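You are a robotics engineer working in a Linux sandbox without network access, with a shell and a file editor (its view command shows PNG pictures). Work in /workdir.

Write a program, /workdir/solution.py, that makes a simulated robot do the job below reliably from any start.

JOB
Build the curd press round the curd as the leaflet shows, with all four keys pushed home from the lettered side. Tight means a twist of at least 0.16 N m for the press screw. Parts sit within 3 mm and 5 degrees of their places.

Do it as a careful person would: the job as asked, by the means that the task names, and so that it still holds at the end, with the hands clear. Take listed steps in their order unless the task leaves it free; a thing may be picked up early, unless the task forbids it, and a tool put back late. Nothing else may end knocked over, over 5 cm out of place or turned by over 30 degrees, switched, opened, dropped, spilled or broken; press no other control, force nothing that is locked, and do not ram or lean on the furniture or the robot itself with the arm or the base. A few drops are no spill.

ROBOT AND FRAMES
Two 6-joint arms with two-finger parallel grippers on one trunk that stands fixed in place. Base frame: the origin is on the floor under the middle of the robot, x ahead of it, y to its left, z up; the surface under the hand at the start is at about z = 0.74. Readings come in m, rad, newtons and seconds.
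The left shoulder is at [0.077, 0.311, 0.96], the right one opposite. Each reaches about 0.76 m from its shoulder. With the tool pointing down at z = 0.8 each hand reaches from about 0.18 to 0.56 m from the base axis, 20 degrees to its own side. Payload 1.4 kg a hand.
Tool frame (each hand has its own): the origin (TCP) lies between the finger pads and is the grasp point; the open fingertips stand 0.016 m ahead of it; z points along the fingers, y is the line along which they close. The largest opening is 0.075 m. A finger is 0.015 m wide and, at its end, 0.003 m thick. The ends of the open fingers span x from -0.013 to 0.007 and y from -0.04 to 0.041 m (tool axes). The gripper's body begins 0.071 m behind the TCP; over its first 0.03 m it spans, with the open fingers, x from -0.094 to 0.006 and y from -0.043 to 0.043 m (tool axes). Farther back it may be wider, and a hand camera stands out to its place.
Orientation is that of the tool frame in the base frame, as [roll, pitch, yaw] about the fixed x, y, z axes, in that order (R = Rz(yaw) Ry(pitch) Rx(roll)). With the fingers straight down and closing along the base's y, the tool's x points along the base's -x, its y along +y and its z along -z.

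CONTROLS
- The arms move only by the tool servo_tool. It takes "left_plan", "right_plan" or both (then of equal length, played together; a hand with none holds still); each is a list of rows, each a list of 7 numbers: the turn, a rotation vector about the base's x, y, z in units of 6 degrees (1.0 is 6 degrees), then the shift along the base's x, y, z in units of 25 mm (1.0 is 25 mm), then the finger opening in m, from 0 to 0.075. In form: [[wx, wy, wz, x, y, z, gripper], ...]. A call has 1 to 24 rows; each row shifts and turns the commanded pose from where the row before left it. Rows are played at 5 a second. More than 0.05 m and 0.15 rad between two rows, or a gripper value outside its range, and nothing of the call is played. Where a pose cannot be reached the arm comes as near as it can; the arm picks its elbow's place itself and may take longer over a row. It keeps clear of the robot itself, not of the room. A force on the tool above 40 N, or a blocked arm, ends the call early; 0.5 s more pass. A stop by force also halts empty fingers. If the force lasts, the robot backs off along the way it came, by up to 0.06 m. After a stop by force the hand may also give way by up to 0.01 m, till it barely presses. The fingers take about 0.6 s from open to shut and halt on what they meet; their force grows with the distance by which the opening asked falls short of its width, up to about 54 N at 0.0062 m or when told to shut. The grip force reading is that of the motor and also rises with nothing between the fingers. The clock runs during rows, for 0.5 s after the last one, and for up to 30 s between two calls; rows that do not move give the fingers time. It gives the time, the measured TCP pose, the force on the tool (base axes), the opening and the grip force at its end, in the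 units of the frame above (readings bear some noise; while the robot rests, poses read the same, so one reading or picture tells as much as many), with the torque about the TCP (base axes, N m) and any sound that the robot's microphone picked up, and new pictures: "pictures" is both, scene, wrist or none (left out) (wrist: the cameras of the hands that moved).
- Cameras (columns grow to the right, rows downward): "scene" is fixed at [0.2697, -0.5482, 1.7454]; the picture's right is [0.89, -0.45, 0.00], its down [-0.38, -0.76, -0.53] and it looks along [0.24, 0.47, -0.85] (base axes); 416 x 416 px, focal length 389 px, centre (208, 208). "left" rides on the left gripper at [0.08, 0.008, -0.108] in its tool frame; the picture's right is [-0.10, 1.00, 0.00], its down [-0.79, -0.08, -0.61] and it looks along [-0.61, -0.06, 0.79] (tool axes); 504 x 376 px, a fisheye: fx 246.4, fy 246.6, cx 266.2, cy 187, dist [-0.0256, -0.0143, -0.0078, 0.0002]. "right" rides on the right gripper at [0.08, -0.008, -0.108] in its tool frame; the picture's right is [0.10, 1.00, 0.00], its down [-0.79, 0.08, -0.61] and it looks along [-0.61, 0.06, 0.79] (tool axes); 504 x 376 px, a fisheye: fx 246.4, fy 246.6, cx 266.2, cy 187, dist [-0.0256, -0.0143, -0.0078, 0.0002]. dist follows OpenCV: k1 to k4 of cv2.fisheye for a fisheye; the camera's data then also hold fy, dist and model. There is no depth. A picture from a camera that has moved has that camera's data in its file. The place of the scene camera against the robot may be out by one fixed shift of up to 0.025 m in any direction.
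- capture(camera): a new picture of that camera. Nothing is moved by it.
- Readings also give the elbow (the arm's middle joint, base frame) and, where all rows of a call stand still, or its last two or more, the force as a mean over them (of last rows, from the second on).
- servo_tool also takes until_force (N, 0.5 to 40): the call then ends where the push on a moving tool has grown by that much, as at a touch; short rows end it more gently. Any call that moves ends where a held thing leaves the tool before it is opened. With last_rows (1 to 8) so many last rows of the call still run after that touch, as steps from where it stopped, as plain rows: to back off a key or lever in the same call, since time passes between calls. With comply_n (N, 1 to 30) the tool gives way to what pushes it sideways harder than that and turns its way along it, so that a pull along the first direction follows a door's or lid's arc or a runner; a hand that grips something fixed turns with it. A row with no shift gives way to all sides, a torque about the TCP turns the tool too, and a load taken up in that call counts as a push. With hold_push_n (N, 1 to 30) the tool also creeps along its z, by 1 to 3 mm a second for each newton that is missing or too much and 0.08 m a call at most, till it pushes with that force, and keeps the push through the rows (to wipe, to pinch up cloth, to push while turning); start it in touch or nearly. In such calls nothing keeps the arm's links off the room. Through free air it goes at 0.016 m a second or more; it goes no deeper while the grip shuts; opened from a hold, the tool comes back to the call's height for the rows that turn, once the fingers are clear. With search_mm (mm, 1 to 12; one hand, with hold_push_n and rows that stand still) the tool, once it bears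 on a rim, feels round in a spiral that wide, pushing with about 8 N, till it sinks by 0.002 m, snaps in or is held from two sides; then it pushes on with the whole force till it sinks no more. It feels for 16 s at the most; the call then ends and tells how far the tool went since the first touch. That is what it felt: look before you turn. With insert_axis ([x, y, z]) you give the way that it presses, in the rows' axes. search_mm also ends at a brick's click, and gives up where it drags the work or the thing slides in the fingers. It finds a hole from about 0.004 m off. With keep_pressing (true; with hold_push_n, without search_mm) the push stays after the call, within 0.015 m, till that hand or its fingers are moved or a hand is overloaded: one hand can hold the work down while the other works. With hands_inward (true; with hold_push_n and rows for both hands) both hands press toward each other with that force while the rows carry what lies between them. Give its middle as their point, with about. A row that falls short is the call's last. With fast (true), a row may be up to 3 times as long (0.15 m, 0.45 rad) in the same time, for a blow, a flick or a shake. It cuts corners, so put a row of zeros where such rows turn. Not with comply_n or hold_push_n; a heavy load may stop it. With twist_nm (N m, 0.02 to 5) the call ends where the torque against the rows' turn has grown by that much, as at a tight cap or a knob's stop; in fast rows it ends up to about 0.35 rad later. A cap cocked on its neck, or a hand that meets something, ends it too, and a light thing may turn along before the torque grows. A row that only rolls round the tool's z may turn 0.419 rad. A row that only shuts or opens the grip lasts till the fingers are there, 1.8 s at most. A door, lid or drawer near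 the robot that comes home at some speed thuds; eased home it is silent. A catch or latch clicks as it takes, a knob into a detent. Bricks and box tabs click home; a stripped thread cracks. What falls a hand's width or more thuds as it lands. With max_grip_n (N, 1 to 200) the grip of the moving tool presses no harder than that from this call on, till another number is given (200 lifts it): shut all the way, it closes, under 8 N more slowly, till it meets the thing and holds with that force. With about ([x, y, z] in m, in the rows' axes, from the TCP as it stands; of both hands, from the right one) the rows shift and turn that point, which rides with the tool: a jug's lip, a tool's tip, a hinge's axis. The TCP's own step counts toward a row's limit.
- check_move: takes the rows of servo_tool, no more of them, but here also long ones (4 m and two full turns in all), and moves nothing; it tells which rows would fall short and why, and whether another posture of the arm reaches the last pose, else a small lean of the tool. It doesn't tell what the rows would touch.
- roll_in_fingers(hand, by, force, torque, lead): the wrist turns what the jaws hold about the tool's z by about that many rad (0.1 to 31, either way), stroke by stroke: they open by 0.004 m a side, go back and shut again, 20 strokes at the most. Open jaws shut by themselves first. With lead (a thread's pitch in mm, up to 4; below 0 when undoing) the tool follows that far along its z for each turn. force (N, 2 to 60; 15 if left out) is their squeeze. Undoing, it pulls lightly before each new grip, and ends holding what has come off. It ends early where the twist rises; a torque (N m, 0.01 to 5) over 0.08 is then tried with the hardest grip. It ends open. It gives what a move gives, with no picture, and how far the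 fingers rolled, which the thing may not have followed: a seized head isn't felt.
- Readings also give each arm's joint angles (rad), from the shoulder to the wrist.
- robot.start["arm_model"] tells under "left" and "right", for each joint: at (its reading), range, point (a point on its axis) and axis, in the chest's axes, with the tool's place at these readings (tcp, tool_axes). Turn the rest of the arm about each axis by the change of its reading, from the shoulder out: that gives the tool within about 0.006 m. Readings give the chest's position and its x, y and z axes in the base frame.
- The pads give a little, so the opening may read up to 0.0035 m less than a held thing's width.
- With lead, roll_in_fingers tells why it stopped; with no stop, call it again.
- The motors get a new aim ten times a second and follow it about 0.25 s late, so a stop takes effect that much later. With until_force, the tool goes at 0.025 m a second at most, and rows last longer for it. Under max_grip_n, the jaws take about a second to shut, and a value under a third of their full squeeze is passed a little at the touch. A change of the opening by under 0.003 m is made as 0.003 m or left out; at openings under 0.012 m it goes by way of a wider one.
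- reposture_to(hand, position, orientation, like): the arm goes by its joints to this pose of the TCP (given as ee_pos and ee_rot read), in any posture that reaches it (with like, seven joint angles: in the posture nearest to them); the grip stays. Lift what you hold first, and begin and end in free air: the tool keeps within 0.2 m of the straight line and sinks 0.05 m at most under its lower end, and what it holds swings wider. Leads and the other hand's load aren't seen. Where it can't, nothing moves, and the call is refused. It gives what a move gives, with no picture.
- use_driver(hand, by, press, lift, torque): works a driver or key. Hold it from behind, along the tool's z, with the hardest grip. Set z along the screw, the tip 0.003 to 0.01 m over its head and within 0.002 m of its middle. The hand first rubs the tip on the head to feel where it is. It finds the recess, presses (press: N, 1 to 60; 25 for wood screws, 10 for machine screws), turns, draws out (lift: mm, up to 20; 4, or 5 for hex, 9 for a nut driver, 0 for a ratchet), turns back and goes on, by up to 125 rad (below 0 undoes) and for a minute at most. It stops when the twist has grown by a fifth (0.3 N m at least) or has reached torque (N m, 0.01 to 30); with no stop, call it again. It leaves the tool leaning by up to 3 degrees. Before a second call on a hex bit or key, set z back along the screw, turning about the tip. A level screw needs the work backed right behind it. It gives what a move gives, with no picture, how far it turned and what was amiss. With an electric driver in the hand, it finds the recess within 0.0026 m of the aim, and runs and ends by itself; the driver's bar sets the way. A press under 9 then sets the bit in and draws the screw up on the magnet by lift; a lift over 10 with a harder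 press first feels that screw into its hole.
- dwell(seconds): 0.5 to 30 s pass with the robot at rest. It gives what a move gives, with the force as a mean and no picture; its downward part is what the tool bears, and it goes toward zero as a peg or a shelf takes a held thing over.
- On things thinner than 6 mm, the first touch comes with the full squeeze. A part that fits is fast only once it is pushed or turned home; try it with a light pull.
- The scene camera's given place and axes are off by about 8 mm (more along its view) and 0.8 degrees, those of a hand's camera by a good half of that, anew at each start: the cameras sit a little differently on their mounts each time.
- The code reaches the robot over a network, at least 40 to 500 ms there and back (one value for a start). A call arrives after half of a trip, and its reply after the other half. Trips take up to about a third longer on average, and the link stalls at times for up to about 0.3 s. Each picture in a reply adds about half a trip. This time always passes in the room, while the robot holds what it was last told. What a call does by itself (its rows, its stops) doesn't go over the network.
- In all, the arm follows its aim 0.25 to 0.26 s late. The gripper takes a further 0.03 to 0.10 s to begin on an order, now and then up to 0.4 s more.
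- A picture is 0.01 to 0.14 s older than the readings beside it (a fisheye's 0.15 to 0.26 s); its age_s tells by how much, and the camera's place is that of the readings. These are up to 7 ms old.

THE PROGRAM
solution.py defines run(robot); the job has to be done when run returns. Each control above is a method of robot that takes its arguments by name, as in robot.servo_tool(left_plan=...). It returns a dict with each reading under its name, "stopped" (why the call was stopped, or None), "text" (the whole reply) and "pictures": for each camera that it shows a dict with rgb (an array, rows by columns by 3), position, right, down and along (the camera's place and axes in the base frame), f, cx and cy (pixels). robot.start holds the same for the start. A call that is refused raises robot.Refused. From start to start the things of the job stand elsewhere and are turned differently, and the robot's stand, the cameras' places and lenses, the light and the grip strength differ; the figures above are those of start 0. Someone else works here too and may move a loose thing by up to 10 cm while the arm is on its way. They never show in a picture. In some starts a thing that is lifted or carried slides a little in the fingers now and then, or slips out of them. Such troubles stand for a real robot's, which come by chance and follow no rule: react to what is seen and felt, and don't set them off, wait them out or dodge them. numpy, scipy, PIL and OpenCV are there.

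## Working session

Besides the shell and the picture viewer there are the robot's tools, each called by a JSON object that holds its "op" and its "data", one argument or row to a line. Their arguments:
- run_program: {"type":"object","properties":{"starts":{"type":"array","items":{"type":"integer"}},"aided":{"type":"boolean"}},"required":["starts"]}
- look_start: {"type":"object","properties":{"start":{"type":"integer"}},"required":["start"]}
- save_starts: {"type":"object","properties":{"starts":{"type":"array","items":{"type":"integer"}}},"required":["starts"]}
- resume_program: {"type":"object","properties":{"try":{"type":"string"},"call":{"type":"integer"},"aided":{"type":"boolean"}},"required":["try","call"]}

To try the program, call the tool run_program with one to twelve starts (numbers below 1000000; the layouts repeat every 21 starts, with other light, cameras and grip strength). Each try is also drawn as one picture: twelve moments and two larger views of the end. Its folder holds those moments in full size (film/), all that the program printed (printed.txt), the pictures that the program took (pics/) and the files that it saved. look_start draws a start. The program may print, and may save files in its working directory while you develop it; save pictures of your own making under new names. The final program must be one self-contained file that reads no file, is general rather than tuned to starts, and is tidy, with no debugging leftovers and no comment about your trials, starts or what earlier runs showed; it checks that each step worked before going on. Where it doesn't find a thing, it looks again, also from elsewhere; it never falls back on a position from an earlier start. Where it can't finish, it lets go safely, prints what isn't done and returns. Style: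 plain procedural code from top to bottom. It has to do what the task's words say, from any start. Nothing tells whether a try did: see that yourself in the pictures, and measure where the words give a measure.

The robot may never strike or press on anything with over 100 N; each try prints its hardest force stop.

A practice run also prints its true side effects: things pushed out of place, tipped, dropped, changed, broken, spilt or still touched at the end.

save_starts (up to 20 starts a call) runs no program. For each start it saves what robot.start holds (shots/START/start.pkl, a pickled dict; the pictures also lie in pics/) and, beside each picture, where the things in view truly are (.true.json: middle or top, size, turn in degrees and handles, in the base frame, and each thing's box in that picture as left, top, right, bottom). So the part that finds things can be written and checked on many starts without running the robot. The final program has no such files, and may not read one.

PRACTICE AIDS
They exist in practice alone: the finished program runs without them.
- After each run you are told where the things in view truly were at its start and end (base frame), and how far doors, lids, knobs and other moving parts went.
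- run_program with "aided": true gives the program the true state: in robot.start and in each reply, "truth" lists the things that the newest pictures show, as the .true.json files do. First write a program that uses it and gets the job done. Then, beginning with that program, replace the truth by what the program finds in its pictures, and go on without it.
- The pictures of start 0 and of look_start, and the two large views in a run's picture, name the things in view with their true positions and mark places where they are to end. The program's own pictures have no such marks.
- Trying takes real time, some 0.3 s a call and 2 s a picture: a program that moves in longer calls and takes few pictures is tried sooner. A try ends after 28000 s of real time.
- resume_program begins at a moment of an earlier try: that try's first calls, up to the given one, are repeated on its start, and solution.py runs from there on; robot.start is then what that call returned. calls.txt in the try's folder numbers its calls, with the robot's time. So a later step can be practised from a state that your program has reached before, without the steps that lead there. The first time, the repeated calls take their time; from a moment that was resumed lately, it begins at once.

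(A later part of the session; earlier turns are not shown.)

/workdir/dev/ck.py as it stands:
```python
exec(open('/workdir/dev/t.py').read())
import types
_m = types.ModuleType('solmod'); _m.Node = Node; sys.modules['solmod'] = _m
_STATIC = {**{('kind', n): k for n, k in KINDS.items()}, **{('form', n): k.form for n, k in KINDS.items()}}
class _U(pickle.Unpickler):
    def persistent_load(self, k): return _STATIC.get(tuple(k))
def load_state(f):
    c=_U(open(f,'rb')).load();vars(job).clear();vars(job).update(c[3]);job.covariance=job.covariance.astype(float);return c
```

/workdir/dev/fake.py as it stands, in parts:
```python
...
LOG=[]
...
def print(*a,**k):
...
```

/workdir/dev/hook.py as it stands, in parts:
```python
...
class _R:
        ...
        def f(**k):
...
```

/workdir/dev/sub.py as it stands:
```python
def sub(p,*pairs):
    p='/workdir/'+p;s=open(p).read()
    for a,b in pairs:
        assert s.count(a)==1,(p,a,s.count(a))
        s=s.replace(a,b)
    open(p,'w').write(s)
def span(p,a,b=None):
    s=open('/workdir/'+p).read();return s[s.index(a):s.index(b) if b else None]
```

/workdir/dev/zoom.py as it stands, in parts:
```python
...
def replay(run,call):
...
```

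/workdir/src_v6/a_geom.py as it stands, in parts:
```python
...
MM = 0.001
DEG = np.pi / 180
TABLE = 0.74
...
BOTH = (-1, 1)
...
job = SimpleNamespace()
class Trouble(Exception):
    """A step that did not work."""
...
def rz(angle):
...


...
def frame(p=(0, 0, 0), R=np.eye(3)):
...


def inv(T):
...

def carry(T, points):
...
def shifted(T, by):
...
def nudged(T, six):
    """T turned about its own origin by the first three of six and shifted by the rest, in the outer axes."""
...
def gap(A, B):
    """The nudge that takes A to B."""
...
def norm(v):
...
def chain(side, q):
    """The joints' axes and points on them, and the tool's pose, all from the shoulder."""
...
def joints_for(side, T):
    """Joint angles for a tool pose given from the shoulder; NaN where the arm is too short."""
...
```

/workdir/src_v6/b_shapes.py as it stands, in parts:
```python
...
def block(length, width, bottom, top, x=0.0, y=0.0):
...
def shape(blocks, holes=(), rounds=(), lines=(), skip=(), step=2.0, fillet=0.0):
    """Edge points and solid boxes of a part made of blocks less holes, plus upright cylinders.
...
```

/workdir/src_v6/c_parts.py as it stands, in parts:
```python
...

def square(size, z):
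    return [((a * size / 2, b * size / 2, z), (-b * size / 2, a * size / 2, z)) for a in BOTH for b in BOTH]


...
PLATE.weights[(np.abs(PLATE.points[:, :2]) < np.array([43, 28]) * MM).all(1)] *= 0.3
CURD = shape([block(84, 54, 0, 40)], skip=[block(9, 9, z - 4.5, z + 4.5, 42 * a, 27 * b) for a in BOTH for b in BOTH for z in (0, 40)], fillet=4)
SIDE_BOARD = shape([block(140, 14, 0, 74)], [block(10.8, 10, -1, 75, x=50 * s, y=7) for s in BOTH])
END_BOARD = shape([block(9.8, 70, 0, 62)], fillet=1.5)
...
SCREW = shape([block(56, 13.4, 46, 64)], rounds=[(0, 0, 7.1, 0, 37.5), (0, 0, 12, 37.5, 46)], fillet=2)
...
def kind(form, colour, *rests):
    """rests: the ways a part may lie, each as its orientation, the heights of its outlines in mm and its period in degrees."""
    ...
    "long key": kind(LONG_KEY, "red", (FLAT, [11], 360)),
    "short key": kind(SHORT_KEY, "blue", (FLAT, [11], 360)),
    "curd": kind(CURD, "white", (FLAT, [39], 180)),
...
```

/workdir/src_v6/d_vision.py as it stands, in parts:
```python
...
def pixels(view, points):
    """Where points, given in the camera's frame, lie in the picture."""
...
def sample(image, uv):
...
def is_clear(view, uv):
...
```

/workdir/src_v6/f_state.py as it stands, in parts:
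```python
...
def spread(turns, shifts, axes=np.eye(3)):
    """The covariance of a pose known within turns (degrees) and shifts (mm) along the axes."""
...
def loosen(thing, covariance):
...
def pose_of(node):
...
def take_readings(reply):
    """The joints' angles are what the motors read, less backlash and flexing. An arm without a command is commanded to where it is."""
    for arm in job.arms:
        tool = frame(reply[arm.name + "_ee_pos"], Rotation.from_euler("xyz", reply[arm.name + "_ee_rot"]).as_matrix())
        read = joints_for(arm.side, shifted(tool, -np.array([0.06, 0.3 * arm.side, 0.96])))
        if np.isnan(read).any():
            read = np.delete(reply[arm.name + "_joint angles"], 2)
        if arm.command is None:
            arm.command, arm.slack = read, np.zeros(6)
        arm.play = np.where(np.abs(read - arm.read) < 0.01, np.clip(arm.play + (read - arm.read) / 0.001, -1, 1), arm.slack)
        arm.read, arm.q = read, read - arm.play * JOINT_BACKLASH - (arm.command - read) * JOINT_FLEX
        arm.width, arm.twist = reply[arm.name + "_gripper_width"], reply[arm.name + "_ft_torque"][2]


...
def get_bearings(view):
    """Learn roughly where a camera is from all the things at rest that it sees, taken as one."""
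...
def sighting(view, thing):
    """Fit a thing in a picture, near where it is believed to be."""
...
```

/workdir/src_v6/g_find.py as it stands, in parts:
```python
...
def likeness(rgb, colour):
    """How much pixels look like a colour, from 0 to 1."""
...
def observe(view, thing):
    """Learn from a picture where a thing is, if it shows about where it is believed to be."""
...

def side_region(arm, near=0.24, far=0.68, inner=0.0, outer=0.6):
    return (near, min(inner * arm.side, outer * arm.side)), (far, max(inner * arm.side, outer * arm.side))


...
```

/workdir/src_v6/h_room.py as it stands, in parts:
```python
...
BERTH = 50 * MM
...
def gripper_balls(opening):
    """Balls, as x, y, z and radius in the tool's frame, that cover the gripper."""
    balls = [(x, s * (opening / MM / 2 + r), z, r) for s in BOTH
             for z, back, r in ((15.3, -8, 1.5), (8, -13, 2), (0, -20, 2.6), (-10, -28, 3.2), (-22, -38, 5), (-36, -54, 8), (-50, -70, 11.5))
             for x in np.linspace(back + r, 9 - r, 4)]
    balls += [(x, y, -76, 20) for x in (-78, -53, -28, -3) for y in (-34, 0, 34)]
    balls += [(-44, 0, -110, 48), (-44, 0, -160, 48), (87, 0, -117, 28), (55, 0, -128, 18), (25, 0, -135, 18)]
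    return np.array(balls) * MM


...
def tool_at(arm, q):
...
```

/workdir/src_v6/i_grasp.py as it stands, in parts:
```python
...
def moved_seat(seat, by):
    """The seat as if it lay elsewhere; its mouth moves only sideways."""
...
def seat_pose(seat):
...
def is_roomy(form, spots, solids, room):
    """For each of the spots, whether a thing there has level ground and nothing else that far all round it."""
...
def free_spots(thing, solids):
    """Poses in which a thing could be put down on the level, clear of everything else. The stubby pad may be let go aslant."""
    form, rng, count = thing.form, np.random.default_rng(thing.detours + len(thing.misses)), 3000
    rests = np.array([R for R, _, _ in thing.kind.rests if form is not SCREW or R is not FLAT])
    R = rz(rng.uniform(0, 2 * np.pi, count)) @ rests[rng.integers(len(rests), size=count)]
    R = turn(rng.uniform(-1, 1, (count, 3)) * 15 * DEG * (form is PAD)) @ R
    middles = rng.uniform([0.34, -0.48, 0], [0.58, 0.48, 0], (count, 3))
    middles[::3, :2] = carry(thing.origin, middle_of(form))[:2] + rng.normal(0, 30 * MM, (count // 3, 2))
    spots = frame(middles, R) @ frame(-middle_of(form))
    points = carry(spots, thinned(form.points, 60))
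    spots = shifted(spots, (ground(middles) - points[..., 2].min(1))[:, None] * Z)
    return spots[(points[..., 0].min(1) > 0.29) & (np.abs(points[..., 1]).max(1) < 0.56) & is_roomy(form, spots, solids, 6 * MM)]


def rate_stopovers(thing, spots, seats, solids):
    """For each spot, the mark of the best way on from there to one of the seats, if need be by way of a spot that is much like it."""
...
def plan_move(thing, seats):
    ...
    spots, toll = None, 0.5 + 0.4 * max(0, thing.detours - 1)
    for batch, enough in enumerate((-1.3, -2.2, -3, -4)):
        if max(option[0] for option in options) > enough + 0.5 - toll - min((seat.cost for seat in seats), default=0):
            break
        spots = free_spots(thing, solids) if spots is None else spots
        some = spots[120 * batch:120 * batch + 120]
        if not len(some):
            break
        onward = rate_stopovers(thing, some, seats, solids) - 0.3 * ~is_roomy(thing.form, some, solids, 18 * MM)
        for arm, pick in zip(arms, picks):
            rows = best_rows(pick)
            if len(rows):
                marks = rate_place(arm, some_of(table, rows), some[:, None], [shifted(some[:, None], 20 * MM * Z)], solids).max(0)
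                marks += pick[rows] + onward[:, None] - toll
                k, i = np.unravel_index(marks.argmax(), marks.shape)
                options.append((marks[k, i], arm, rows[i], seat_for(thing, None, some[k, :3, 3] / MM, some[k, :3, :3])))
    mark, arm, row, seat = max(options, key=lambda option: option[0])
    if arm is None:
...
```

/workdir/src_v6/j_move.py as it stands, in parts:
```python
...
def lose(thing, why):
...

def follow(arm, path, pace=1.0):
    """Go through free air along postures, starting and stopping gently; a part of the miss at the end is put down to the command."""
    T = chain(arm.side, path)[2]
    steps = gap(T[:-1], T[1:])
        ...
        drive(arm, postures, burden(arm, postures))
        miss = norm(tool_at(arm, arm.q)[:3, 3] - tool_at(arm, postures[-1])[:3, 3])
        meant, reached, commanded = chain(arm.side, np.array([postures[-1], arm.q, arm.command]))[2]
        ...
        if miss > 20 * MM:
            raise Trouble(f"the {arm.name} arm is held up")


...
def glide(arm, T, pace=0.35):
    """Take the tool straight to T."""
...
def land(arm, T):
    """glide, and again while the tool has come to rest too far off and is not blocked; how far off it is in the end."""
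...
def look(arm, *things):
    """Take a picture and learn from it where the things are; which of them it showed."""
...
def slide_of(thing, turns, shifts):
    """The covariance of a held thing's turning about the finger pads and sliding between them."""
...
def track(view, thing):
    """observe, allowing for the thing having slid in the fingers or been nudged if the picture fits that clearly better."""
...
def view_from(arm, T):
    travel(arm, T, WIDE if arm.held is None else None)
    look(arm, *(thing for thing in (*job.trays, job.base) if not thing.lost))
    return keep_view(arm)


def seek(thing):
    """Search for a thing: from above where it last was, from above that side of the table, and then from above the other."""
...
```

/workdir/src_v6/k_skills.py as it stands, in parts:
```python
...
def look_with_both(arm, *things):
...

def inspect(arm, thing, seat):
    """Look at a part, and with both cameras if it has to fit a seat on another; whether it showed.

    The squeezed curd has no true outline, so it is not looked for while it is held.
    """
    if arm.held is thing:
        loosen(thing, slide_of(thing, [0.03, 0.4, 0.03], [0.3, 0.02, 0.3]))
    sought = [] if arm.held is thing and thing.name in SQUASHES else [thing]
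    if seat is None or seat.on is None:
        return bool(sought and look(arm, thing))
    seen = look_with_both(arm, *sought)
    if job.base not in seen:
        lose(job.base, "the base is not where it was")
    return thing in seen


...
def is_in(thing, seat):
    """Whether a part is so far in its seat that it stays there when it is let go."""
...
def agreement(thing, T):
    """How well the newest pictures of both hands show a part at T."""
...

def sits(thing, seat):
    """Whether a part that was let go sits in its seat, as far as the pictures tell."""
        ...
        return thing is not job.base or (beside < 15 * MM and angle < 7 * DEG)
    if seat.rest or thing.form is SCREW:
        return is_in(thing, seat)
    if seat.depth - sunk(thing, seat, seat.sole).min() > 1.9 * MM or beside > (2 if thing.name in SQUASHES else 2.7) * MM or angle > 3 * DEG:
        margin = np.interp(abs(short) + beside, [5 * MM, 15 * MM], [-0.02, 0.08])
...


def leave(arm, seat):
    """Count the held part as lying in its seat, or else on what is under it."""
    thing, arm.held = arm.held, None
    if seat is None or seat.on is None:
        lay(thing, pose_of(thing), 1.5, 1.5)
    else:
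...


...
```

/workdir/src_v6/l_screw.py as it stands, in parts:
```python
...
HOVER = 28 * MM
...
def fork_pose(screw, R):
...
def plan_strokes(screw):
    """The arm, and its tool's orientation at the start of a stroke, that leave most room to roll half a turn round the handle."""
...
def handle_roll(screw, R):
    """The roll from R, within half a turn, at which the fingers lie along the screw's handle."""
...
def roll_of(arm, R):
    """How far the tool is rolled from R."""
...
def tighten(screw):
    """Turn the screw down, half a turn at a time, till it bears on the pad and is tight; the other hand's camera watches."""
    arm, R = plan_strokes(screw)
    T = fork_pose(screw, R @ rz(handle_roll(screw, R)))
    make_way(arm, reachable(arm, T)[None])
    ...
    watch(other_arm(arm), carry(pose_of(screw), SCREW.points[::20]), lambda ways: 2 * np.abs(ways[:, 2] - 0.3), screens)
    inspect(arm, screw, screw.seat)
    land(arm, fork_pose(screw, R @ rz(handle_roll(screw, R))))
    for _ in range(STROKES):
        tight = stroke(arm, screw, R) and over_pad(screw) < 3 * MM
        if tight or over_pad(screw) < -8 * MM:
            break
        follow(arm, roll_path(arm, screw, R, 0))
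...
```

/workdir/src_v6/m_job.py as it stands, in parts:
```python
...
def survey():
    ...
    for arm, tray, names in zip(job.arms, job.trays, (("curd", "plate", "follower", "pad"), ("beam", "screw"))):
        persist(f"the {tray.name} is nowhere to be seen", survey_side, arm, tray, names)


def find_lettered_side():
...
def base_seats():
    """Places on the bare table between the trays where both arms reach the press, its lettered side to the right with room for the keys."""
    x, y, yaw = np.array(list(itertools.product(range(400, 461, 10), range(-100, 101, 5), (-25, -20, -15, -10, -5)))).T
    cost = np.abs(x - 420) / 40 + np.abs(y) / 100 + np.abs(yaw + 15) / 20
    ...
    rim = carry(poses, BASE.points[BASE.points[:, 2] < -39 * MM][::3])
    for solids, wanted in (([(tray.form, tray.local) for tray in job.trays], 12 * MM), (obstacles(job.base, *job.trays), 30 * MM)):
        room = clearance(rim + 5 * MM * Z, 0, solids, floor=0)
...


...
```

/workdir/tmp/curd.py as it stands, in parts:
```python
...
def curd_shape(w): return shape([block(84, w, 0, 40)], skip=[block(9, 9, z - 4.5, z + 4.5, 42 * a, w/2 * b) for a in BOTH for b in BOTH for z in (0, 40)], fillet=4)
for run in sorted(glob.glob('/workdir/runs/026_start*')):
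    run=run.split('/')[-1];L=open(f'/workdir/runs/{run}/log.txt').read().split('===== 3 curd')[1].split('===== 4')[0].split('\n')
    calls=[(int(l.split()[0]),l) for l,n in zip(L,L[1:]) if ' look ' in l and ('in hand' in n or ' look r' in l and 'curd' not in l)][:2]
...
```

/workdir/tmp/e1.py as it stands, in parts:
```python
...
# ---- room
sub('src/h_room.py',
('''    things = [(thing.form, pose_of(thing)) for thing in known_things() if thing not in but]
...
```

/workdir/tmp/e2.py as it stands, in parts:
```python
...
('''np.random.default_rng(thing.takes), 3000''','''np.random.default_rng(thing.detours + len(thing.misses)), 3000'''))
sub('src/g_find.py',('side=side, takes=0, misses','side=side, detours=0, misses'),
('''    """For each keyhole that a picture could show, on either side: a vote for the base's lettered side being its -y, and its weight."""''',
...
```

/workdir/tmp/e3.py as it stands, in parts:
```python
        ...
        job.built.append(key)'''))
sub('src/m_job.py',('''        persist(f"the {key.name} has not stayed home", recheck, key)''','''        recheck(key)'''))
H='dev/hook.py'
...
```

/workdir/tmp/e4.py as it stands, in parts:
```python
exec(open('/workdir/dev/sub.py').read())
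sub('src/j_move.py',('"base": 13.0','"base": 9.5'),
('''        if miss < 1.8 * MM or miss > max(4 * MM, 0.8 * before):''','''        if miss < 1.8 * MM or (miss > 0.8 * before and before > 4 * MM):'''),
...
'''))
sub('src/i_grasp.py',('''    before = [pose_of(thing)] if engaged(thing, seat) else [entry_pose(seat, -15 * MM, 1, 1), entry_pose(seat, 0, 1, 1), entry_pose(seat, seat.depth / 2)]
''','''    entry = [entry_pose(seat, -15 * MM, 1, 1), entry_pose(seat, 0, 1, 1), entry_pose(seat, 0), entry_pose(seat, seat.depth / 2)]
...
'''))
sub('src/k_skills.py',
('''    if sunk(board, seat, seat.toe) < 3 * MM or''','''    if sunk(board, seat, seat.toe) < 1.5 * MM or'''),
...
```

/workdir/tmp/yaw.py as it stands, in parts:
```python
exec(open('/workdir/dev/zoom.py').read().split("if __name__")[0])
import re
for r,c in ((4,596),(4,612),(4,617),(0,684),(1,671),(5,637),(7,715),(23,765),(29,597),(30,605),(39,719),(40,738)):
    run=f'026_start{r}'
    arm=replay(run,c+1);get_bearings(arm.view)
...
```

```bash
cd /workdir && cat dev/fake.py && python3 - <<'E'
exec(open('dev/sub.py').read())
sub('src/c_parts.py',
('''def square(size, z):''','''def curd_shape(width):
    corners = [block(9, 9, z - 4.5, z + 4.5, 42 * a, width / 2 * b) for a in BOTH for b in BOTH for z in (0, 40)]
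    return shape([block(84, width, 0, 40)], skip=corners, fillet=4)


def square(size, z):'''),
(span('src/c_parts.py','CURD = shape','SIDE_BOARD ='),'CURD = curd_shape(54)\n'))
sub('src/f_state.py',
('''            arm.command, arm.slack = read, np.zeros(6)''','''            arm.command, arm.slack, arm.hoped = read, np.zeros(6), np.inf'''))
sub('src/g_find.py',
('''def side_region(''','''def table_top(views):
    """The least and the greatest x and y at which the pictures show the table."""
    grid = np.stack(np.meshgrid(np.arange(0.1, 0.8, 0.004), np.arange(-0.8, 0.8, 0.004), TABLE), -1)[:, :, 0]
    places = [pixels(view, carry(inv(pose_of(view.camera)), grid)) for view in views]
    green = sum((likeness(sample(view.rgb, uv), "green") > 0.7) & is_clear(view, uv) for view, uv in zip(views, places))
    bare = cv2.morphologyEx((green > 1).astype(np.uint8), cv2.MORPH_OPEN, np.ones((5, 5))) > 0
    return np.percentile(np.vstack([grid[bare], *(pose_of(tray)[:3, 3] for tray in job.trays)])[:, :2], [0.2, 99.8], axis=0)


def overhang(points):
    """For each set of points, how far it reaches beyond the table's edge."""
    return np.maximum(job.top[0] - points[..., :2], points[..., :2] - job.top[1]).max((-2, -1))


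def side_region('''))
sub('src/h_room.py',
('''    balls += [(x, y, -76, 20)''','''    balls += [(x, s * (opening / MM / 2 + 19), -56, 5) for s in BOTH for x in (-72, 4)]
    balls += [(x, y, -76, 20)'''))
sub('src/i_grasp.py',
('''(np.abs(points[..., 1]).max(1) < 0.56) &''','''(overhang(points) < -20 * MM) &'''),
('''        onward = rate_stopovers(thing, some, seats, solids) - 0.3 * ~is_roomy(thing.form, some, solids, 18 * MM)
''','''        by_the_press = (np.abs(carry(inv(pose_of(job.base)), some[:, :3, 3]))[:, :2] < (0.22, 0.17)).all(1) * len(job.built) > 2
        onward = rate_stopovers(thing, some, seats, solids) - 0.3 * ~is_roomy(thing.form, some, solids, 18 * MM) - 0.4 * by_the_press
'''))
sub('src/j_move.py',
('''def follow(arm, path, pace=1.0):
    """Go through free air along postures, starting and stopping gently; a part of the miss at the end is put down to the command."""
''','''def trim(arm, goal):
    """Put a part of the miss at the end of a move down to the command; how large the miss is.

    If that has not helped the last time, the arm is blocked, and it is taken back.
    """
    meant, reached, commanded = chain(arm.side, np.array([goal, arm.q, arm.command]))[2]
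    miss = norm((reached - meant)[:3, 3])
    if miss > max(arm.hoped, 6 * MM):
        arm.command, arm.hoped = arm.command - arm.trim, np.inf
    else:
        share = np.interp(miss / MM, (2, 6, 20, 60), (0.25, 0.8, 0.3, 0.1))
        arm.trim = np.nan_to_num(joints_for(arm.side, nudged(commanded, share * gap(meant, reached))) - arm.command)
        arm.command, arm.hoped = arm.command + arm.trim, miss * (1 - share / 2) if miss > 5 * MM else np.inf
    return miss


def follow(arm, path, pace=1.0):
    """Go through free air along postures, starting and stopping gently."""
'''),
(span('src/j_move.py','        miss = norm(tool_at(arm, arm.q)','            raise Trouble(f"the {arm.name} arm is held up")'),'''        if trim(arm, postures[-1]) > 20 * MM:
'''),
('''    look(arm, *(thing for thing in (*job.trays, job.base) if not thing.lost))
''','''    seen = look(arm, *(thing for thing in (*job.trays, job.base) if not thing.lost))
    if not job.base.lost and job.base not in seen:
        found = sighting(arm.view, job.base)
        if found.length > 300 and found.score < 0.3:
            lose(job.base, "the base is not where it was")
'''))
sub('src/k_skills.py',
(span('src/k_skills.py','def inspect(','    if job.base not in seen:'),'''def inspect(arm, thing, seat):
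    """Look at a part, and with both cameras if it has to fit a seat on another; whether it showed.

    In the fingers, the curd is narrower than it is by itself, and is apt to slide down.
    """
    if arm.held is thing:
        loosen(thing, slide_of(thing, [0.03, 0.4, 0.03], [0.3, 0.02, 10 if thing.name == "curd" else 0.3]))
        thing.form = curd_shape(arm.width / MM - 1) if thing.name == "curd" else thing.form
    if seat is None or seat.on is None:
        return bool(look(arm, thing))
    seen = look_with_both(arm, thing)
'''),
('''def sits(thing, seat):''','''def find_handle(screw):
    """The screw turns freely in its thread, so its handle is sought all round if it is not as expected; whether it shows."""
    if agreement(screw, pose_of(screw)) < 0.5:
        turns = frame(R=rz(np.arange(0, 180, 10) * DEG))
        marks = np.array([agreement(screw, pose_of(screw) @ T) for T in turns])
        if marks.max() > max(0.42, marks[0] + 0.1):
            screw.local = screw.local @ turns[marks.argmax()]
            loosen(screw, spread([0.5, 0.5, 6], 1))
            for arm in job.arms:
                observe(arm.view, screw)
    return agreement(screw, pose_of(screw)) > 0.35


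def sits(thing, seat):'''),
('''    if seat.rest or thing.form is SCREW:
        return is_in(thing, seat)
''','''    if seat.rest or thing.form is SCREW:
        return (seat.rest > 0 or find_handle(thing)) and is_in(thing, seat)
'''),
('''    thing, arm.held = arm.held, None
''','''    thing, arm.held = arm.held, None
    thing.form = thing.kind.form
'''))
sub('src/l_screw.py',
('''    arm, R = plan_strokes(screw)
''','''    if job.base.lost:
        seek(job.base)
    arm, R = plan_strokes(screw)
'''),
('''    inspect(arm, screw, screw.seat)
    land(arm, fork_pose(screw, R @ rz(handle_roll(screw, R))))
''','''    inspect(arm, screw, screw.seat)
    find_handle(screw)
    if abs(handle_roll(screw, R) - roll_of(arm, R)) > 15 * DEG or land(arm, fork_pose(screw, R @ rz(handle_roll(screw, R)))) > 8 * MM:
        glide(arm, shifted(T, HOVER * Z))
        raise Trouble("the screw's handle lies otherwise than was thought")
'''),
('''        inspect(arm, screw, screw.seat)
        if abs''','''        inspect(arm, screw, screw.seat)
        find_handle(screw)
        if abs'''))
sub('src/m_job.py',
('''survey_side, arm, tray, names)
''','''survey_side, arm, tray, names)
    job.top = table_top([view for arm in job.arms for view in arm.views])
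'''),
('range(400, 461, 10)','range(400, 481, 10)'),
('''    for solids, wanted in''','''    cost += np.maximum(overhang(rim) / (20 * MM) - 0.5, 0)
    for solids, wanted in'''))
E
grep -n "def frame" -A12 src/a_geom.py; for r in 0 1 5 7 23 29 30 39 40; do awk '/===== 18/{f=1} f' runs/026_start$r/log.txt | grep -m4 -A3 "look" | grep move | head -2 | cut -c1-90; done
```

```text
# kinematic stand-in for the robot: checks planning and control flow, no pictures
exec(open('/workdir/dev/study.py').read().split('H2=')[0])
class Fake:
    class Refused(Exception): pass
    def __init__(s,start):
        s.start=start;s.T={h:read_pose(start,h) for h in HANDS};s.w={h:.075 for h in HANDS};s.screw=None;s.t=0;s.calls=0;s.pics=0
    def servo_tool(s,left_plan=None,right_plan=None,**o):
        for h,p in zip(HANDS,(left_plan,right_plan)):
            for r in p or []:
                six=np.array(r[:6])*ROW_UNITS;assert norm(six[:3])<.15 and norm(six[3:])<.05
                s.T[h]=nudged(s.T[h],six);s.w[h]=r[6] if r[6]>0 else s.width;s.t+=.2
        s.t+=.8;s.calls+=1;r={'stopped':None,'text':''}
        for h in HANDS:
            r[h+'_ee_pos']=s.T[h][:3,3];r[h+'_ee_rot']=Rotation.from_matrix(s.T[h][:3,:3]).as_euler('xyz');r[h+'_gripper_width']=s.w[h]
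            r[h+'_contact_force']=r[h+'_ft_torque']=[0,0,.6*(s.screw is not None and over_pad(s.screw)<0)];r[h+'_joint angles']=None
        return r
JOINT_FLEX=JOINT_FLEX*0;JOINT_BACKLASH=JOINT_BACKLASH*0;JOINT_STICKING=JOINT_STICKING*1e-3;JOINT_STIFFNESS=JOINT_STIFFNESS*1e4
LOG=[]
def look(arm,*things):
    job.robot.pics+=1;return [t for t in things if is_known(t)]
def observe(v,t): pass
def keyhole_signs(v,b): return [(-1,1,5)]
_take=take
def take(arm,thing,grasp):
    job.robot.width=grasp.width[0]
    if STRESS and thing.name in LOOSE and not hasattr(thing,'moved') and RNG.random()<.6:
        thing.moved=True
        for _ in range(200):
            d=RNG.uniform(.03,.1)*rz(RNG.uniform(0,7))@X;T=pose_of(thing);c=carry(T,middle_of(thing.form))
            U=settled(thing,shifted(pivot(c,Z*RNG.normal(0,.3))@T,d))[0];p=carry(U,thing.form.points[::3])
            if clearance(p+2*MM*Z,0,obstacles(thing,*job.trays),floor=0)>4*MM and .27<(c+d)[0]<.6 and p[:,0].min()>.22 and abs((c+d)[1])<.52 and np.ptp(ground(p))==0:
                lay(thing,U);thing.seat=None;LOG.append('mv');raise Trouble('m')
    _take(arm,thing,grasp)
    if STRESS:
        p=PAD_POINT*Z;k=.3 if thing.name in('base','beam') else 1
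        thing.local=shifted(pivot(p,RNG.normal(0,[.5,3,.5])*DEG*k)@thing.local,RNG.normal(0,[1.2,.2,1.2])*MM)
STRESS=int(os.environ.get('STRESS',0));LOOSE=('curd','plate','follower','pad','beam','screw')
def seek(thing): thing.lost=False;return True
def agreement(thing,T): return 1.0
_tighten=tighten
def tighten(screw):
    job.robot.screw=screw;return bool(os.environ.get("ONLY")) or _tighten(screw)
_plan=plan_move
def plan_move(thing,seats):
    t0=time.time();P=_plan(thing,seats)
    if thing.parent not in job.arms: LOG.append(f"{thing.name[:2]}{P.arm.name[0].upper()}{abs(P.mark):.1f}"+('' if P.seat in seats else '>'))
    return P
_poke=poke
def poke(key):
    job.robot.width=0;_poke(key);LOG.append('poke')
_bv=best_view
def best_view(arm,points,slant,screens=(),nearest=0):
    c,T=_bv(arm,points,slant,screens,nearest)
    if T is None: LOG.append('noview')
    if len(screens) and c>5: LOG.append(f'w{c:.1f}')
    return c,T
_install=install
def install(thing,seats):
    only=os.environ.get('ONLY')
    if only and thing.name not in only.split(','):
        attach(thing,seats[0].on,seats[0].local,np.zeros((6,6)));thing.seat=seats[0];thing.seats=seats;job.built+=[thing]*(thing is not job.base);return
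    try: _install(thing,seats)
    except Trouble:
        dump(f'/workdir/tmp/fail_{STRESS}_{CUR}_{thing.name[:3]}.pkl',thing,seats);LOG.append('FAIL');attach(thing,seats[0].on,seats[0].local,np.zeros((6,6)));thing.seat=seats[0]
        for a in job.arms: a.held=None
def print(*a,**k):
    if str(a[0]).startswith('Trying'):
        m='['+a[0][14:]+']'
        if m not in LOG[-3:] and m!='[m]': LOG.append(m)
    else: __builtins__.print(*a,**k)
def dump(p,thing,seats):
    import pickle
    pickle.dump(([(t.name,pose_of(t)) for t in known_things()],known_things().index(thing),[a.errors for a in job.arms],getattr(thing,'origin',None)),open(p,'wb'))
def setup(s,flip=False):
    by=world(s);R=Fake(survey(s)[0]);job.robot=R;job.base=by['base'][0];job.trays.sort(key=lambda t:t.name)
    if flip: job.base.local=job.base.local@frame(R=rz(np.pi))
    for a in job.arms: a.q_seen,a.command,a.opening,a.slack=a.q,a.q,WIDE,np.zeros(6)
    job.berth,job.in_the_way,job.tight=BERTH,None,False
    if 'pad' not in by: t=add_thing('pad',1);t.lost=False;t.local=frame([.4,.25,.75])
    ex=pk(f'/workdir/dev/extra{s}.pkl');ref=job.trays[1].local
    if 'screw' not in by: t=add_thing('screw',-1);t.lost=False;t.local=ref@ex['screw']
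    t=add_thing('holder',-1);t.lost=False;t.local=ref@frame(np.array([-87.4,-98.8,0])*MM)
    for t in parts('pad'): lay(t,t.local)
    for a in job.arms if STRESS else (): a.errors[:6]=RNG.normal(0,1.3*DEG,6)
    return R
if __name__=='__main__':
    for s in map(int,sys.argv[1:]):
        CUR=s;RNG=np.random.default_rng(s+1000*STRESS);t0=time.time();LOG.clear();R=setup(s%100,s>=100)
        try: build()
        except Trouble as e: LOG.append('FAIL '+str(e))
        print(s,' '.join(LOG),f'| {R.t:.0f}s {R.calls}c {R.pics}p cpu{time.time()-t0:.0f}',flush=True)
67:def frame(p=(0, 0, 0), R=np.eye(3)):
68-    T = np.zeros(np.broadcast_shapes(np.shape(p)[:-1], np.shape(R)[:-2]) + (4, 4))
69-    T[..., :3, :3], T[..., :3, 3], T[..., 3, 3] = R, p, 1
70-    return T
71-
72-
73-def inv(T):
74-    R = np.swapaxes(T[..., :3, :3], -1, -2)
75-    return frame(-(R @ T[..., :3, 3:])[..., 0], R)
76-
77-
78-def carry(T, points):
79-    points = np.asarray(points, float)
 686 1565.6 move r at [419.  -4. 956.] len 28 err [-0.3 -0.3 -0.2] w 40.1
 687 1566.8 fingers r 18.0 -> 18.0 F 0.1 moved [-0.6 -0.4 -0.3]
 673 1428.0 move r at [419.  -8. 955.] len 29 err [-0.3 -0.9 -0.8] w 40.0
 674 1429.1 fingers r 18.0 -> 17.9 F 0.3 moved [0.4 0.5 1. ]
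 639 1285.8 move r at [417. -24. 957.] len 28 err [-0.3  1.2  0.6] w 40.0
 640 1286.9 fingers r 18.0 -> 18.1 F 0.0 moved [ 0.5 -0.5 -0.4]
 717 1440.3 move r at [419.   7. 955.] len 28 err [ 0.3  0.4 -1. ] w 39.9
 718 1441.4 fingers r 18.0 -> 18.2 F 0.5 moved [ 0.   0.1 -0.1]
 767 1832.6 move r at [419. -27. 958.] len 29 err [1.1 0.1 1.8] w 39.9
 768 1834.2 move r at [416. -26. 959.] len 2 err [-1.5  0.3  3. ] w 39.9
 599 1375.0 move r at [417.   1. 956.] len 29 err [-1.   1.1  0.8] w 39.4
 600 1376.3 fingers r 18.0 -> 17.5 F 0.2 moved [ 0.7 -0.5 -0.2]
 607 1236.6 move r at [420.   7. 956.] len 26 err [0.4 0.8 0.2] w 40.0
 608 1237.6 fingers r 18.0 -> 18.1 F 0.1 moved [-0.3 -0.1 -0. ]
 721 1740.6 move l at [414.  33. 955.] len 28 err [ 0.3 -0.1 -0.4] w 39.6
 722 1741.9 fingers l 18.0 -> 17.5 F 0.1 moved [ 0.3  0.4 -0.2]
 740 1559.8 move r at [420.  -8. 957.] len 29 err [ 0.5 -0.9  0.8] w 40.0
 741 1561.2 fingers r 18.0 -> 17.9 F 0.1 moved [-1.2  0.8 -1. ]
```

```bash
cd /workdir && python3 - <<'E'
exec(open('dev/sub.py').read())
sub('dev/fake.py',
("    job.berth,job.in_the_way,job.tight=BERTH,None,False\n","    job.berth,job.in_the_way,job.tight=BERTH,None,False\n    m=np.mean([t.local[:2,3] for t in job.trays],0);job.top=np.array([[m[0]-.195,m[1]-.6],[.8,m[1]+.6]])\n    for a in job.arms: a.hoped=np.inf\n"),
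("        print(s,' '.join(LOG),","        print(s,(pose_of(job.base)[:2,3]/MM).round(),round(job.top[0,0]/MM),' '.join(LOG),"))
E
(python3 dev/fake.py 18 0 2 4 6 8 10 12 14 16 > tmp/f1.txt 2>&1 &) ; (python3 dev/fake.py 1 3 5 7 9 11 13 15 17 19 > tmp/f2.txt 2>&1 &); sleep 400; cat tmp/f1.txt tmp/f2.txt
```

```text
18 [460.   0.] 324 baL1.3 plL1.3 cuL0.0 siL1.2> siL0.3 siL1.8> siL0.2 w5.0 enL1.2 enL1.7 foL0.0 paL0.8 upR1.1> upL0.1 upR0.3 loR0.3 w5.1 poke loR0.3 w5.0 poke beR1.6 w5.5 shR0.6 poke shR0.3 poke scR0.7 | 1181s 502c 254p cpu111
0 [420.   0.] 237 baL0.0 plL1.0 cuL0.0 siL0.2 siL0.4 w5.1 enL0.3 enL0.3 foL0.0 paL0.7 w5.6 upR1.4> upL0.1 upR0.4 loR0.3 w5.3 poke loR0.3 poke beR0.2 w5.4 shR1.3> shR0.5 poke shR0.2 w5.2 poke scR0.5 | 1195s 512c 251p cpu91
2 [430. -20.] 300 baR0.7 plL1.0 cuL0.0 siL0.8 siL1.2 w5.1 enL0.4 enL1.2 foL0.0 paL1.4> paL0.8 upR1.3> upL0.1 upR0.5 loR0.3 w5.3 poke loR0.3 poke beR1.5 w5.4 shR0.5 poke shR0.2 w5.2 poke scR2.9> scR0.4 | 1156s 497c 254p cpu172
1 [420.  -5.] 279 baL0.1 plL1.0 cuL0.0 siL0.8 siL1.3 w5.0 enL0.3 enL1.0 foL0.0 paL1.3> paL0.7 upR1.3> upL0.1 upR0.4 loR0.3 w5.3 poke loR0.3 poke beR0.2 w5.5 shR0.5 poke shR0.2 w5.2 poke scR0.6 | 1187s 509c 251p cpu101
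3 [420.   0.] 291 baL0.6 plL0.9 cuL0.0 siL0.6 siL1.1 enL0.5 w5.0 enL0.9 w5.8 foL0.0 paL2.4> paL0.7 w5.0 upR0.4 upR0.8 loR0.3 w5.6 poke loR0.3 poke beR0.8 w5.4 shR0.6 poke shR0.2 w5.1 poke scR2.5> scR0.4 | 1135s 484c 243p cpu131
5 [420. -40.] 275 baR0.4 plL2.0> plL0.7 cuL0.0 siL0.4 siL1.1 w5.0 enL0.4 enL1.0 foL0.0 paL0.9 upR1.3> upL0.1 upR0.4 loR0.3 w5.3 poke loR0.3 poke beR2.9 w5.6 shR0.5 poke shR0.2 w5.3 poke scR0.4 w5.7 | 1178s 507c 251p cpu106
```

```bash
cd /workdir && for r in 0 1 5 7 23 29 30 39 40; do echo -n "$r: "; awk '/===== recheck/{k=$5; first=1} /===== 18/{printf "|| "} first&&/look/{ match($0,/T \[[^]]*\]/); s=substr($0,RSTART+3,RLENGTH-4); split(s,a," "); printf "%s(%s,%s) ", substr(k,1,1),a[1],a[2]; first=0}' runs/026_start$r/log.txt; echo; done; awk '/===== 18/{f=1} f' runs/026_start5/log.txt | grep -E "roll" | tail -22 | cut -c1-150
```

```text
0: l(100.1,-34.8) l(-100.6,-30.5) s(99.4,-13.3) s(-100.3,-8.9) || s(99.4,-13.3) s(-100.3,-9.) l(100.1,-34.7) l(-100.5,-30.6) 
1: l(99.7,-32.5) l(-99.9,-32.8) s(99.9,-10.8) s(-99.9,-10.1) || s(99.2,-12.2) || s(-100.8,-10.4) l(99.7,-32.5) l(-101.2,-32.1) 
5: l(99.2,-33.5) l(-101.,-31.8) s(100.4,-10.6) s(-99.9,-8.9) || s(99.1,-14.9) || s(-100.5,-11.1) || l(99.2,-33.6) l(-101.1,-31.7) 
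7: l(100.5,-30.8) l(-99.8,-33.2) s(100.9,-10.1) s(-99.7,-11.5) || s(99.7,-13.7) || s(-100.4,-12.5) || l(100.7,-32.1) l(-99.9,-32.9) 
23: l(100.7,-32.1) l(-98.6,-33.7) s(101.1,-9.9) s(-99.2,-11.8) || s(101.2,-9.9) || s(-99.2,-11.8) l(100.7,-32.1) l(-98.6,-33.7) 
29: l(-100.1,-32.1) l(99.8,-32.3) s(100.,-10.5) s(-100.9,-10.6) || s(98.8,-9.9) s(-100.8,-10.6) l(-100.1,-32.) l(99.7,-32.3) 
30: l(100.6,-32.5) l(-99.1,-32.2) s(100.1,-10.6) s(-99.5,-10.4) || s(101.1,-10.5) s(-99.5,-10.5) l(100.6,-32.5) l(-99.,-32.3) 
39: l(99.5,-32.3) l(-100.2,-31.3) s(99.5,-9.9) s(-101.2,-9.5) || s(98.6,-11.4) || s(-102.4,-10.) l(98.6,-32.4) l(-101.1,-31.7) 
40: l(-100.3,-31.6) l(99.9,-33.6) s(100.2,-12.) s(-100.2,-9.) || s(99.3,-12.2) s(-100.6,-11.3) || l(-100.3,-31.5) l(99.9,-33.7) 
 757 1554.4 roll 15 30 29.8 w 18.5 g 1.1 ft [-0.02, -0.01, 0.05] [-1.2, -0.1, -0.3] h 1.0
 758 1555.7 roll 30 45 44.5 w 18.1 g 1.4 ft [-0.07, 0.02, 0.04] [4.7, 4.8, 2.9] h 1.0
 759 1557.0 roll 45 60 59.4 w 18.1 g 0.7 ft [-0.03, 0.02, 0.02] [-1.7, -0.7, 1.2] h 1.0
 760 1558.2 roll 59 74 74.3 w 18.1 g 0.9 ft [-0.09, -0.04, 0.03] [3.8, 3.8, 0.9] h 1.0
 761 1559.4 roll 74 89 89.3 w 18.1 g 1.0 ft [-0.07, -0.01, 0.03] [-0.8, -0.3, 1.6] h 1.0
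 762 1560.6 roll 89 104 103.9 w 18.1 g 1.0 ft [-0.02, -0.05, 0.06] [-2.4, -1.9, 0.4] h 1.0
 763 1561.8 roll 104 119 118.7 w 18.1 g 1.9 ft [-0.05, 0.02, 0.05] [3.4, 2.9, 1.7] h 1.0
 764 1563.1 roll 119 134 133.5 w 18.5 g 1.8 ft [-0.05, 0.08, 0.07] [4.7, 3.3, 2.1] h 1.0
 765 1564.3 roll 134 149 148.2 w 18.5 g 1.6 ft [-0.06, 0.03, 0.04] [3.7, 2.0, 2.0] h 1.0
 766 1565.8 roll 148 163 163.2 w 18.5 g 1.3 ft [0.02, 0.09, 0.13] [11.0, 6.8, 2.2] h 1.0
 767 1567.0 roll 163 178 177.9 w 18.5 g 1.9 ft [-0.09, 0.03, 0.03] [3.5, 2.9, 1.9] h 1.0
 768 1568.7 roll 178 193 192.1 w 18.1 g 2.7 ft [-0.1, 0.0, 0.1] [1.5, 2.5, 1.5] h 1.0
 769 1569.8 roll 192 198 196.9 w 19.2 g 7.0 ft [-0.11, 0.09, 0.18] [3.2, 1.1, 2.0] h 1.0
 770 1571.3 roll 197 179 179.7 w 17.8 g 1.0 ft [-0.03, 0.03, 0.0] [1.0, 0.8, 0.1] h 0.0
 777 1586.8 roll 0 15 14.6 w 17.8 g 0.2 ft [-0.13, 0.07, -0.02] [-2.5, -1.7, -0.3] h 0.1
 778 1588.1 roll 15 30 28.3 w 19.2 g 6.9 ft [-0.06, -0.05, 0.21] [-0.1, -0.8, 1.1] h 0.1
 779 1589.1 roll 28 33 31.6 w 19.6 g 8.7 ft [-0.05, -0.22, 0.22] [-8.2, -7.5, 0.3] h 0.1
 780 1590.1 roll 32 37 34.4 w 19.6 g 9.6 ft [-0.04, -0.05, 0.28] [-2.0, -2.6, -0.4] h 0.1
 781 1591.7 roll 34 39 36.5 w 20.4 g 16.3 ft [-0.13, 0.03, 0.44] [0.7, 0.9, 2.6] h 0.1
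 782 1592.7 roll 37 42 37.5 w 20.7 g 17.9 ft [-0.09, -0.02, 0.62] [-1.6, -1.5, 0.1] h 0.1
 783 1593.7 roll 38 43 37.8 w 20.7 g 19.0 ft [-0.12, -0.05, 0.66] [-2.4, -1.8, -0.2] h 0.1
 784 1595.5 roll 38 20 19.7 w 17.0 g 0.0 ft [-0.03, -0.02, 0.01] [-1.1, -0.3, -0.5] h 0.0
```

```bash
cd /workdir && cat > tmp/creep.py <<'E'
exec(open('/workdir/dev/zoom.py').read().split("if __name__")[0])
import re
for r in (5,7,1,40):
    run=f'026_start{r}';L=open(f'/workdir/runs/{run}/log.txt').read().split('===== 18')[1].split('===== recheck')[0].split('\n')
    out={0:[],1:[]}
    for c in [int(l.split()[0]) for l in L if ' look ' in l]:
        arm=replay(run,c);v=arm.view;get_bearings(v)
        for o in [job.base]+[t for t in job.built if t.name in('beam','upright')]: track(v,o)
        for k,key in enumerate(job.memo['short key']):
            loosen(key,spread(.5,[.3,4,.5],key.local));f=sighting(v,key);home=seat_pose(moved_seat(key.seat,key.seat.way*key.seat.rest))
            if f.length>50 and f.score>.55: out[k].append(f'{c}{arm.name[0]}:{(inv(home)@f.pose)[1,3]/MM:.1f}')
    for k in out: print(r,'near far'.split()[k],' '.join(out[k]))
E
python3 tmp/creep.py; cat tmp/f1.txt tmp/f2.txt | cut -c1-330
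```

```text
5 near 637r:-0.1 638l:0.9 646r:0.1 656r:-0.2 666r:-0.4 676r:-0.1 685r:-0.6 694r:-1.9
5 far 637r:0.2
7 near 715r:-0.3 716l:0.4 724r:-0.5 733r:0.0 742r:-0.6 751r:-0.4 760r:-0.6 769r:-0.6 778r:-0.6 787r:-0.4 796r:-0.5 805r:-0.3 826r:-0.6 849r:-2.8
7 far 715r:-0.3
1 near 672l:0.7 680r:0.0 681l:0.7 689r:-0.1 690l:0.7 698r:0.0 699l:0.4 707r:-0.4 708l:0.4 716r:-0.3 717l:0.4 725r:-0.6 726l:0.3 734r:-1.3 735l:-1.2 743r:-1.5 744l:-1.1 752r:-1.8 753l:-0.9 761r:-2.1 762l:-1.3 770r:-1.7 771l:-1.0 791r:-1.9 792l:-1.7
1 far 
40 near 739l:0.6 748l:-0.1 757l:0.2 766l:0.1 775l:1.0 784l:0.6 793l:1.0 802l:1.0 811l:0.7 820l:0.7 829l:0.5 838l:0.7 859l:0.3
40 far 
18 [460.   0.] 324 baL1.3 plL1.3 cuL0.0 siL1.2> siL0.3 siL1.8> siL0.2 w5.0 enL1.2 enL1.7 foL0.0 paL0.8 upR1.1> upL0.1 upR0.3 loR0.3 w5.1 poke loR0.3 w5.0 poke beR1.6 w5.5 shR0.6 poke shR0.3 poke scR0.7 | 1181s 502c 254p cpu111
0 [420.   0.] 237 baL0.0 plL1.0 cuL0.0 siL0.2 siL0.4 w5.1 enL0.3 enL0.3 foL0.0 paL0.7 w5.6 upR1.4> upL0.1 upR0.4 loR0.3 w5.3 poke loR0.3 poke beR0.2 w5.4 shR1.3> shR0.5 poke shR0.2 w5.2 poke scR0.5 | 1195s 512c 251p cpu91
2 [430. -20.] 300 baR0.7 plL1.0 cuL0.0 siL0.8 siL1.2 w5.1 enL0.4 enL1.2 foL0.0 paL1.4> paL0.8 upR1.3> upL0.1 upR0.5 loR0.3 w5.3 poke loR0.3 poke beR1.5 w5.4 shR0.5 poke shR0.2 w5.2 poke scR2.9> scR0.4 | 1156s 497c 254p cpu172
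4 [440.   0.] 300 baL0.6 plL0.6 cuL0.0 siL0.7 siL1.3 w5.2 enL0.5 enL1.2 foL0.0 paL0.8 w5.7 upR0.4 upR0.4 loR0.3 w5.3 poke loR0.3 poke beR0.8 w5.4 shR0.6 poke shR0.3 poke scR0.7 | 1059s 452c 233p cpu83
1 [420.  -5.] 279 baL0.1 plL1.0 cuL0.0 siL0.8 siL1.3 w5.0 enL0.3 enL1.0 foL0.0 paL1.3> paL0.7 upR1.3> upL0.1 upR0.4 loR0.3 w5.3 poke loR0.3 poke beR0.2 w5.5 shR0.5 poke shR0.2 w5.2 poke scR0.6 | 1187s 509c 251p cpu101
3 [420.   0.] 291 baL0.6 plL0.9 cuL0.0 siL0.6 siL1.1 enL0.5 w5.0 enL0.9 w5.8 foL0.0 paL2.4> paL0.7 w5.0 upR0.4 upR0.8 loR0.3 w5.6 poke loR0.3 poke beR0.8 w5.4 shR0.6 poke shR0.2 w5.1 poke scR2.5> scR0.4 | 1135s 484c 243p cpu131
5 [420. -40.] 275 baR0.4 plL2.0> plL0.7 cuL0.0 siL0.4 siL1.1 w5.0 enL0.4 enL1.0 foL0.0 paL0.9 upR1.3> upL0.1 upR0.4 loR0.3 w5.3 poke loR0.3 poke beR2.9 w5.6 shR0.5 poke shR0.2 w5.3 poke scR0.4 w5.7 | 1178s 507c 251p cpu106
7 [420.   0.] 227 baL0.0 plL0.9 cuL0.0 siL0.3 siL0.2 w5.1 enL0.3 enL0.3 foL0.0 paL1.0 w5.4 upR1.3> upL0.1 upR0.4 loR1.0 w5.1 poke loR1.2 poke beR0.2 w5.4 shR1.3> shR0.5 poke shR0.2 w5.2 poke scR2.3 | 1181s 508c 251p cpu130
```

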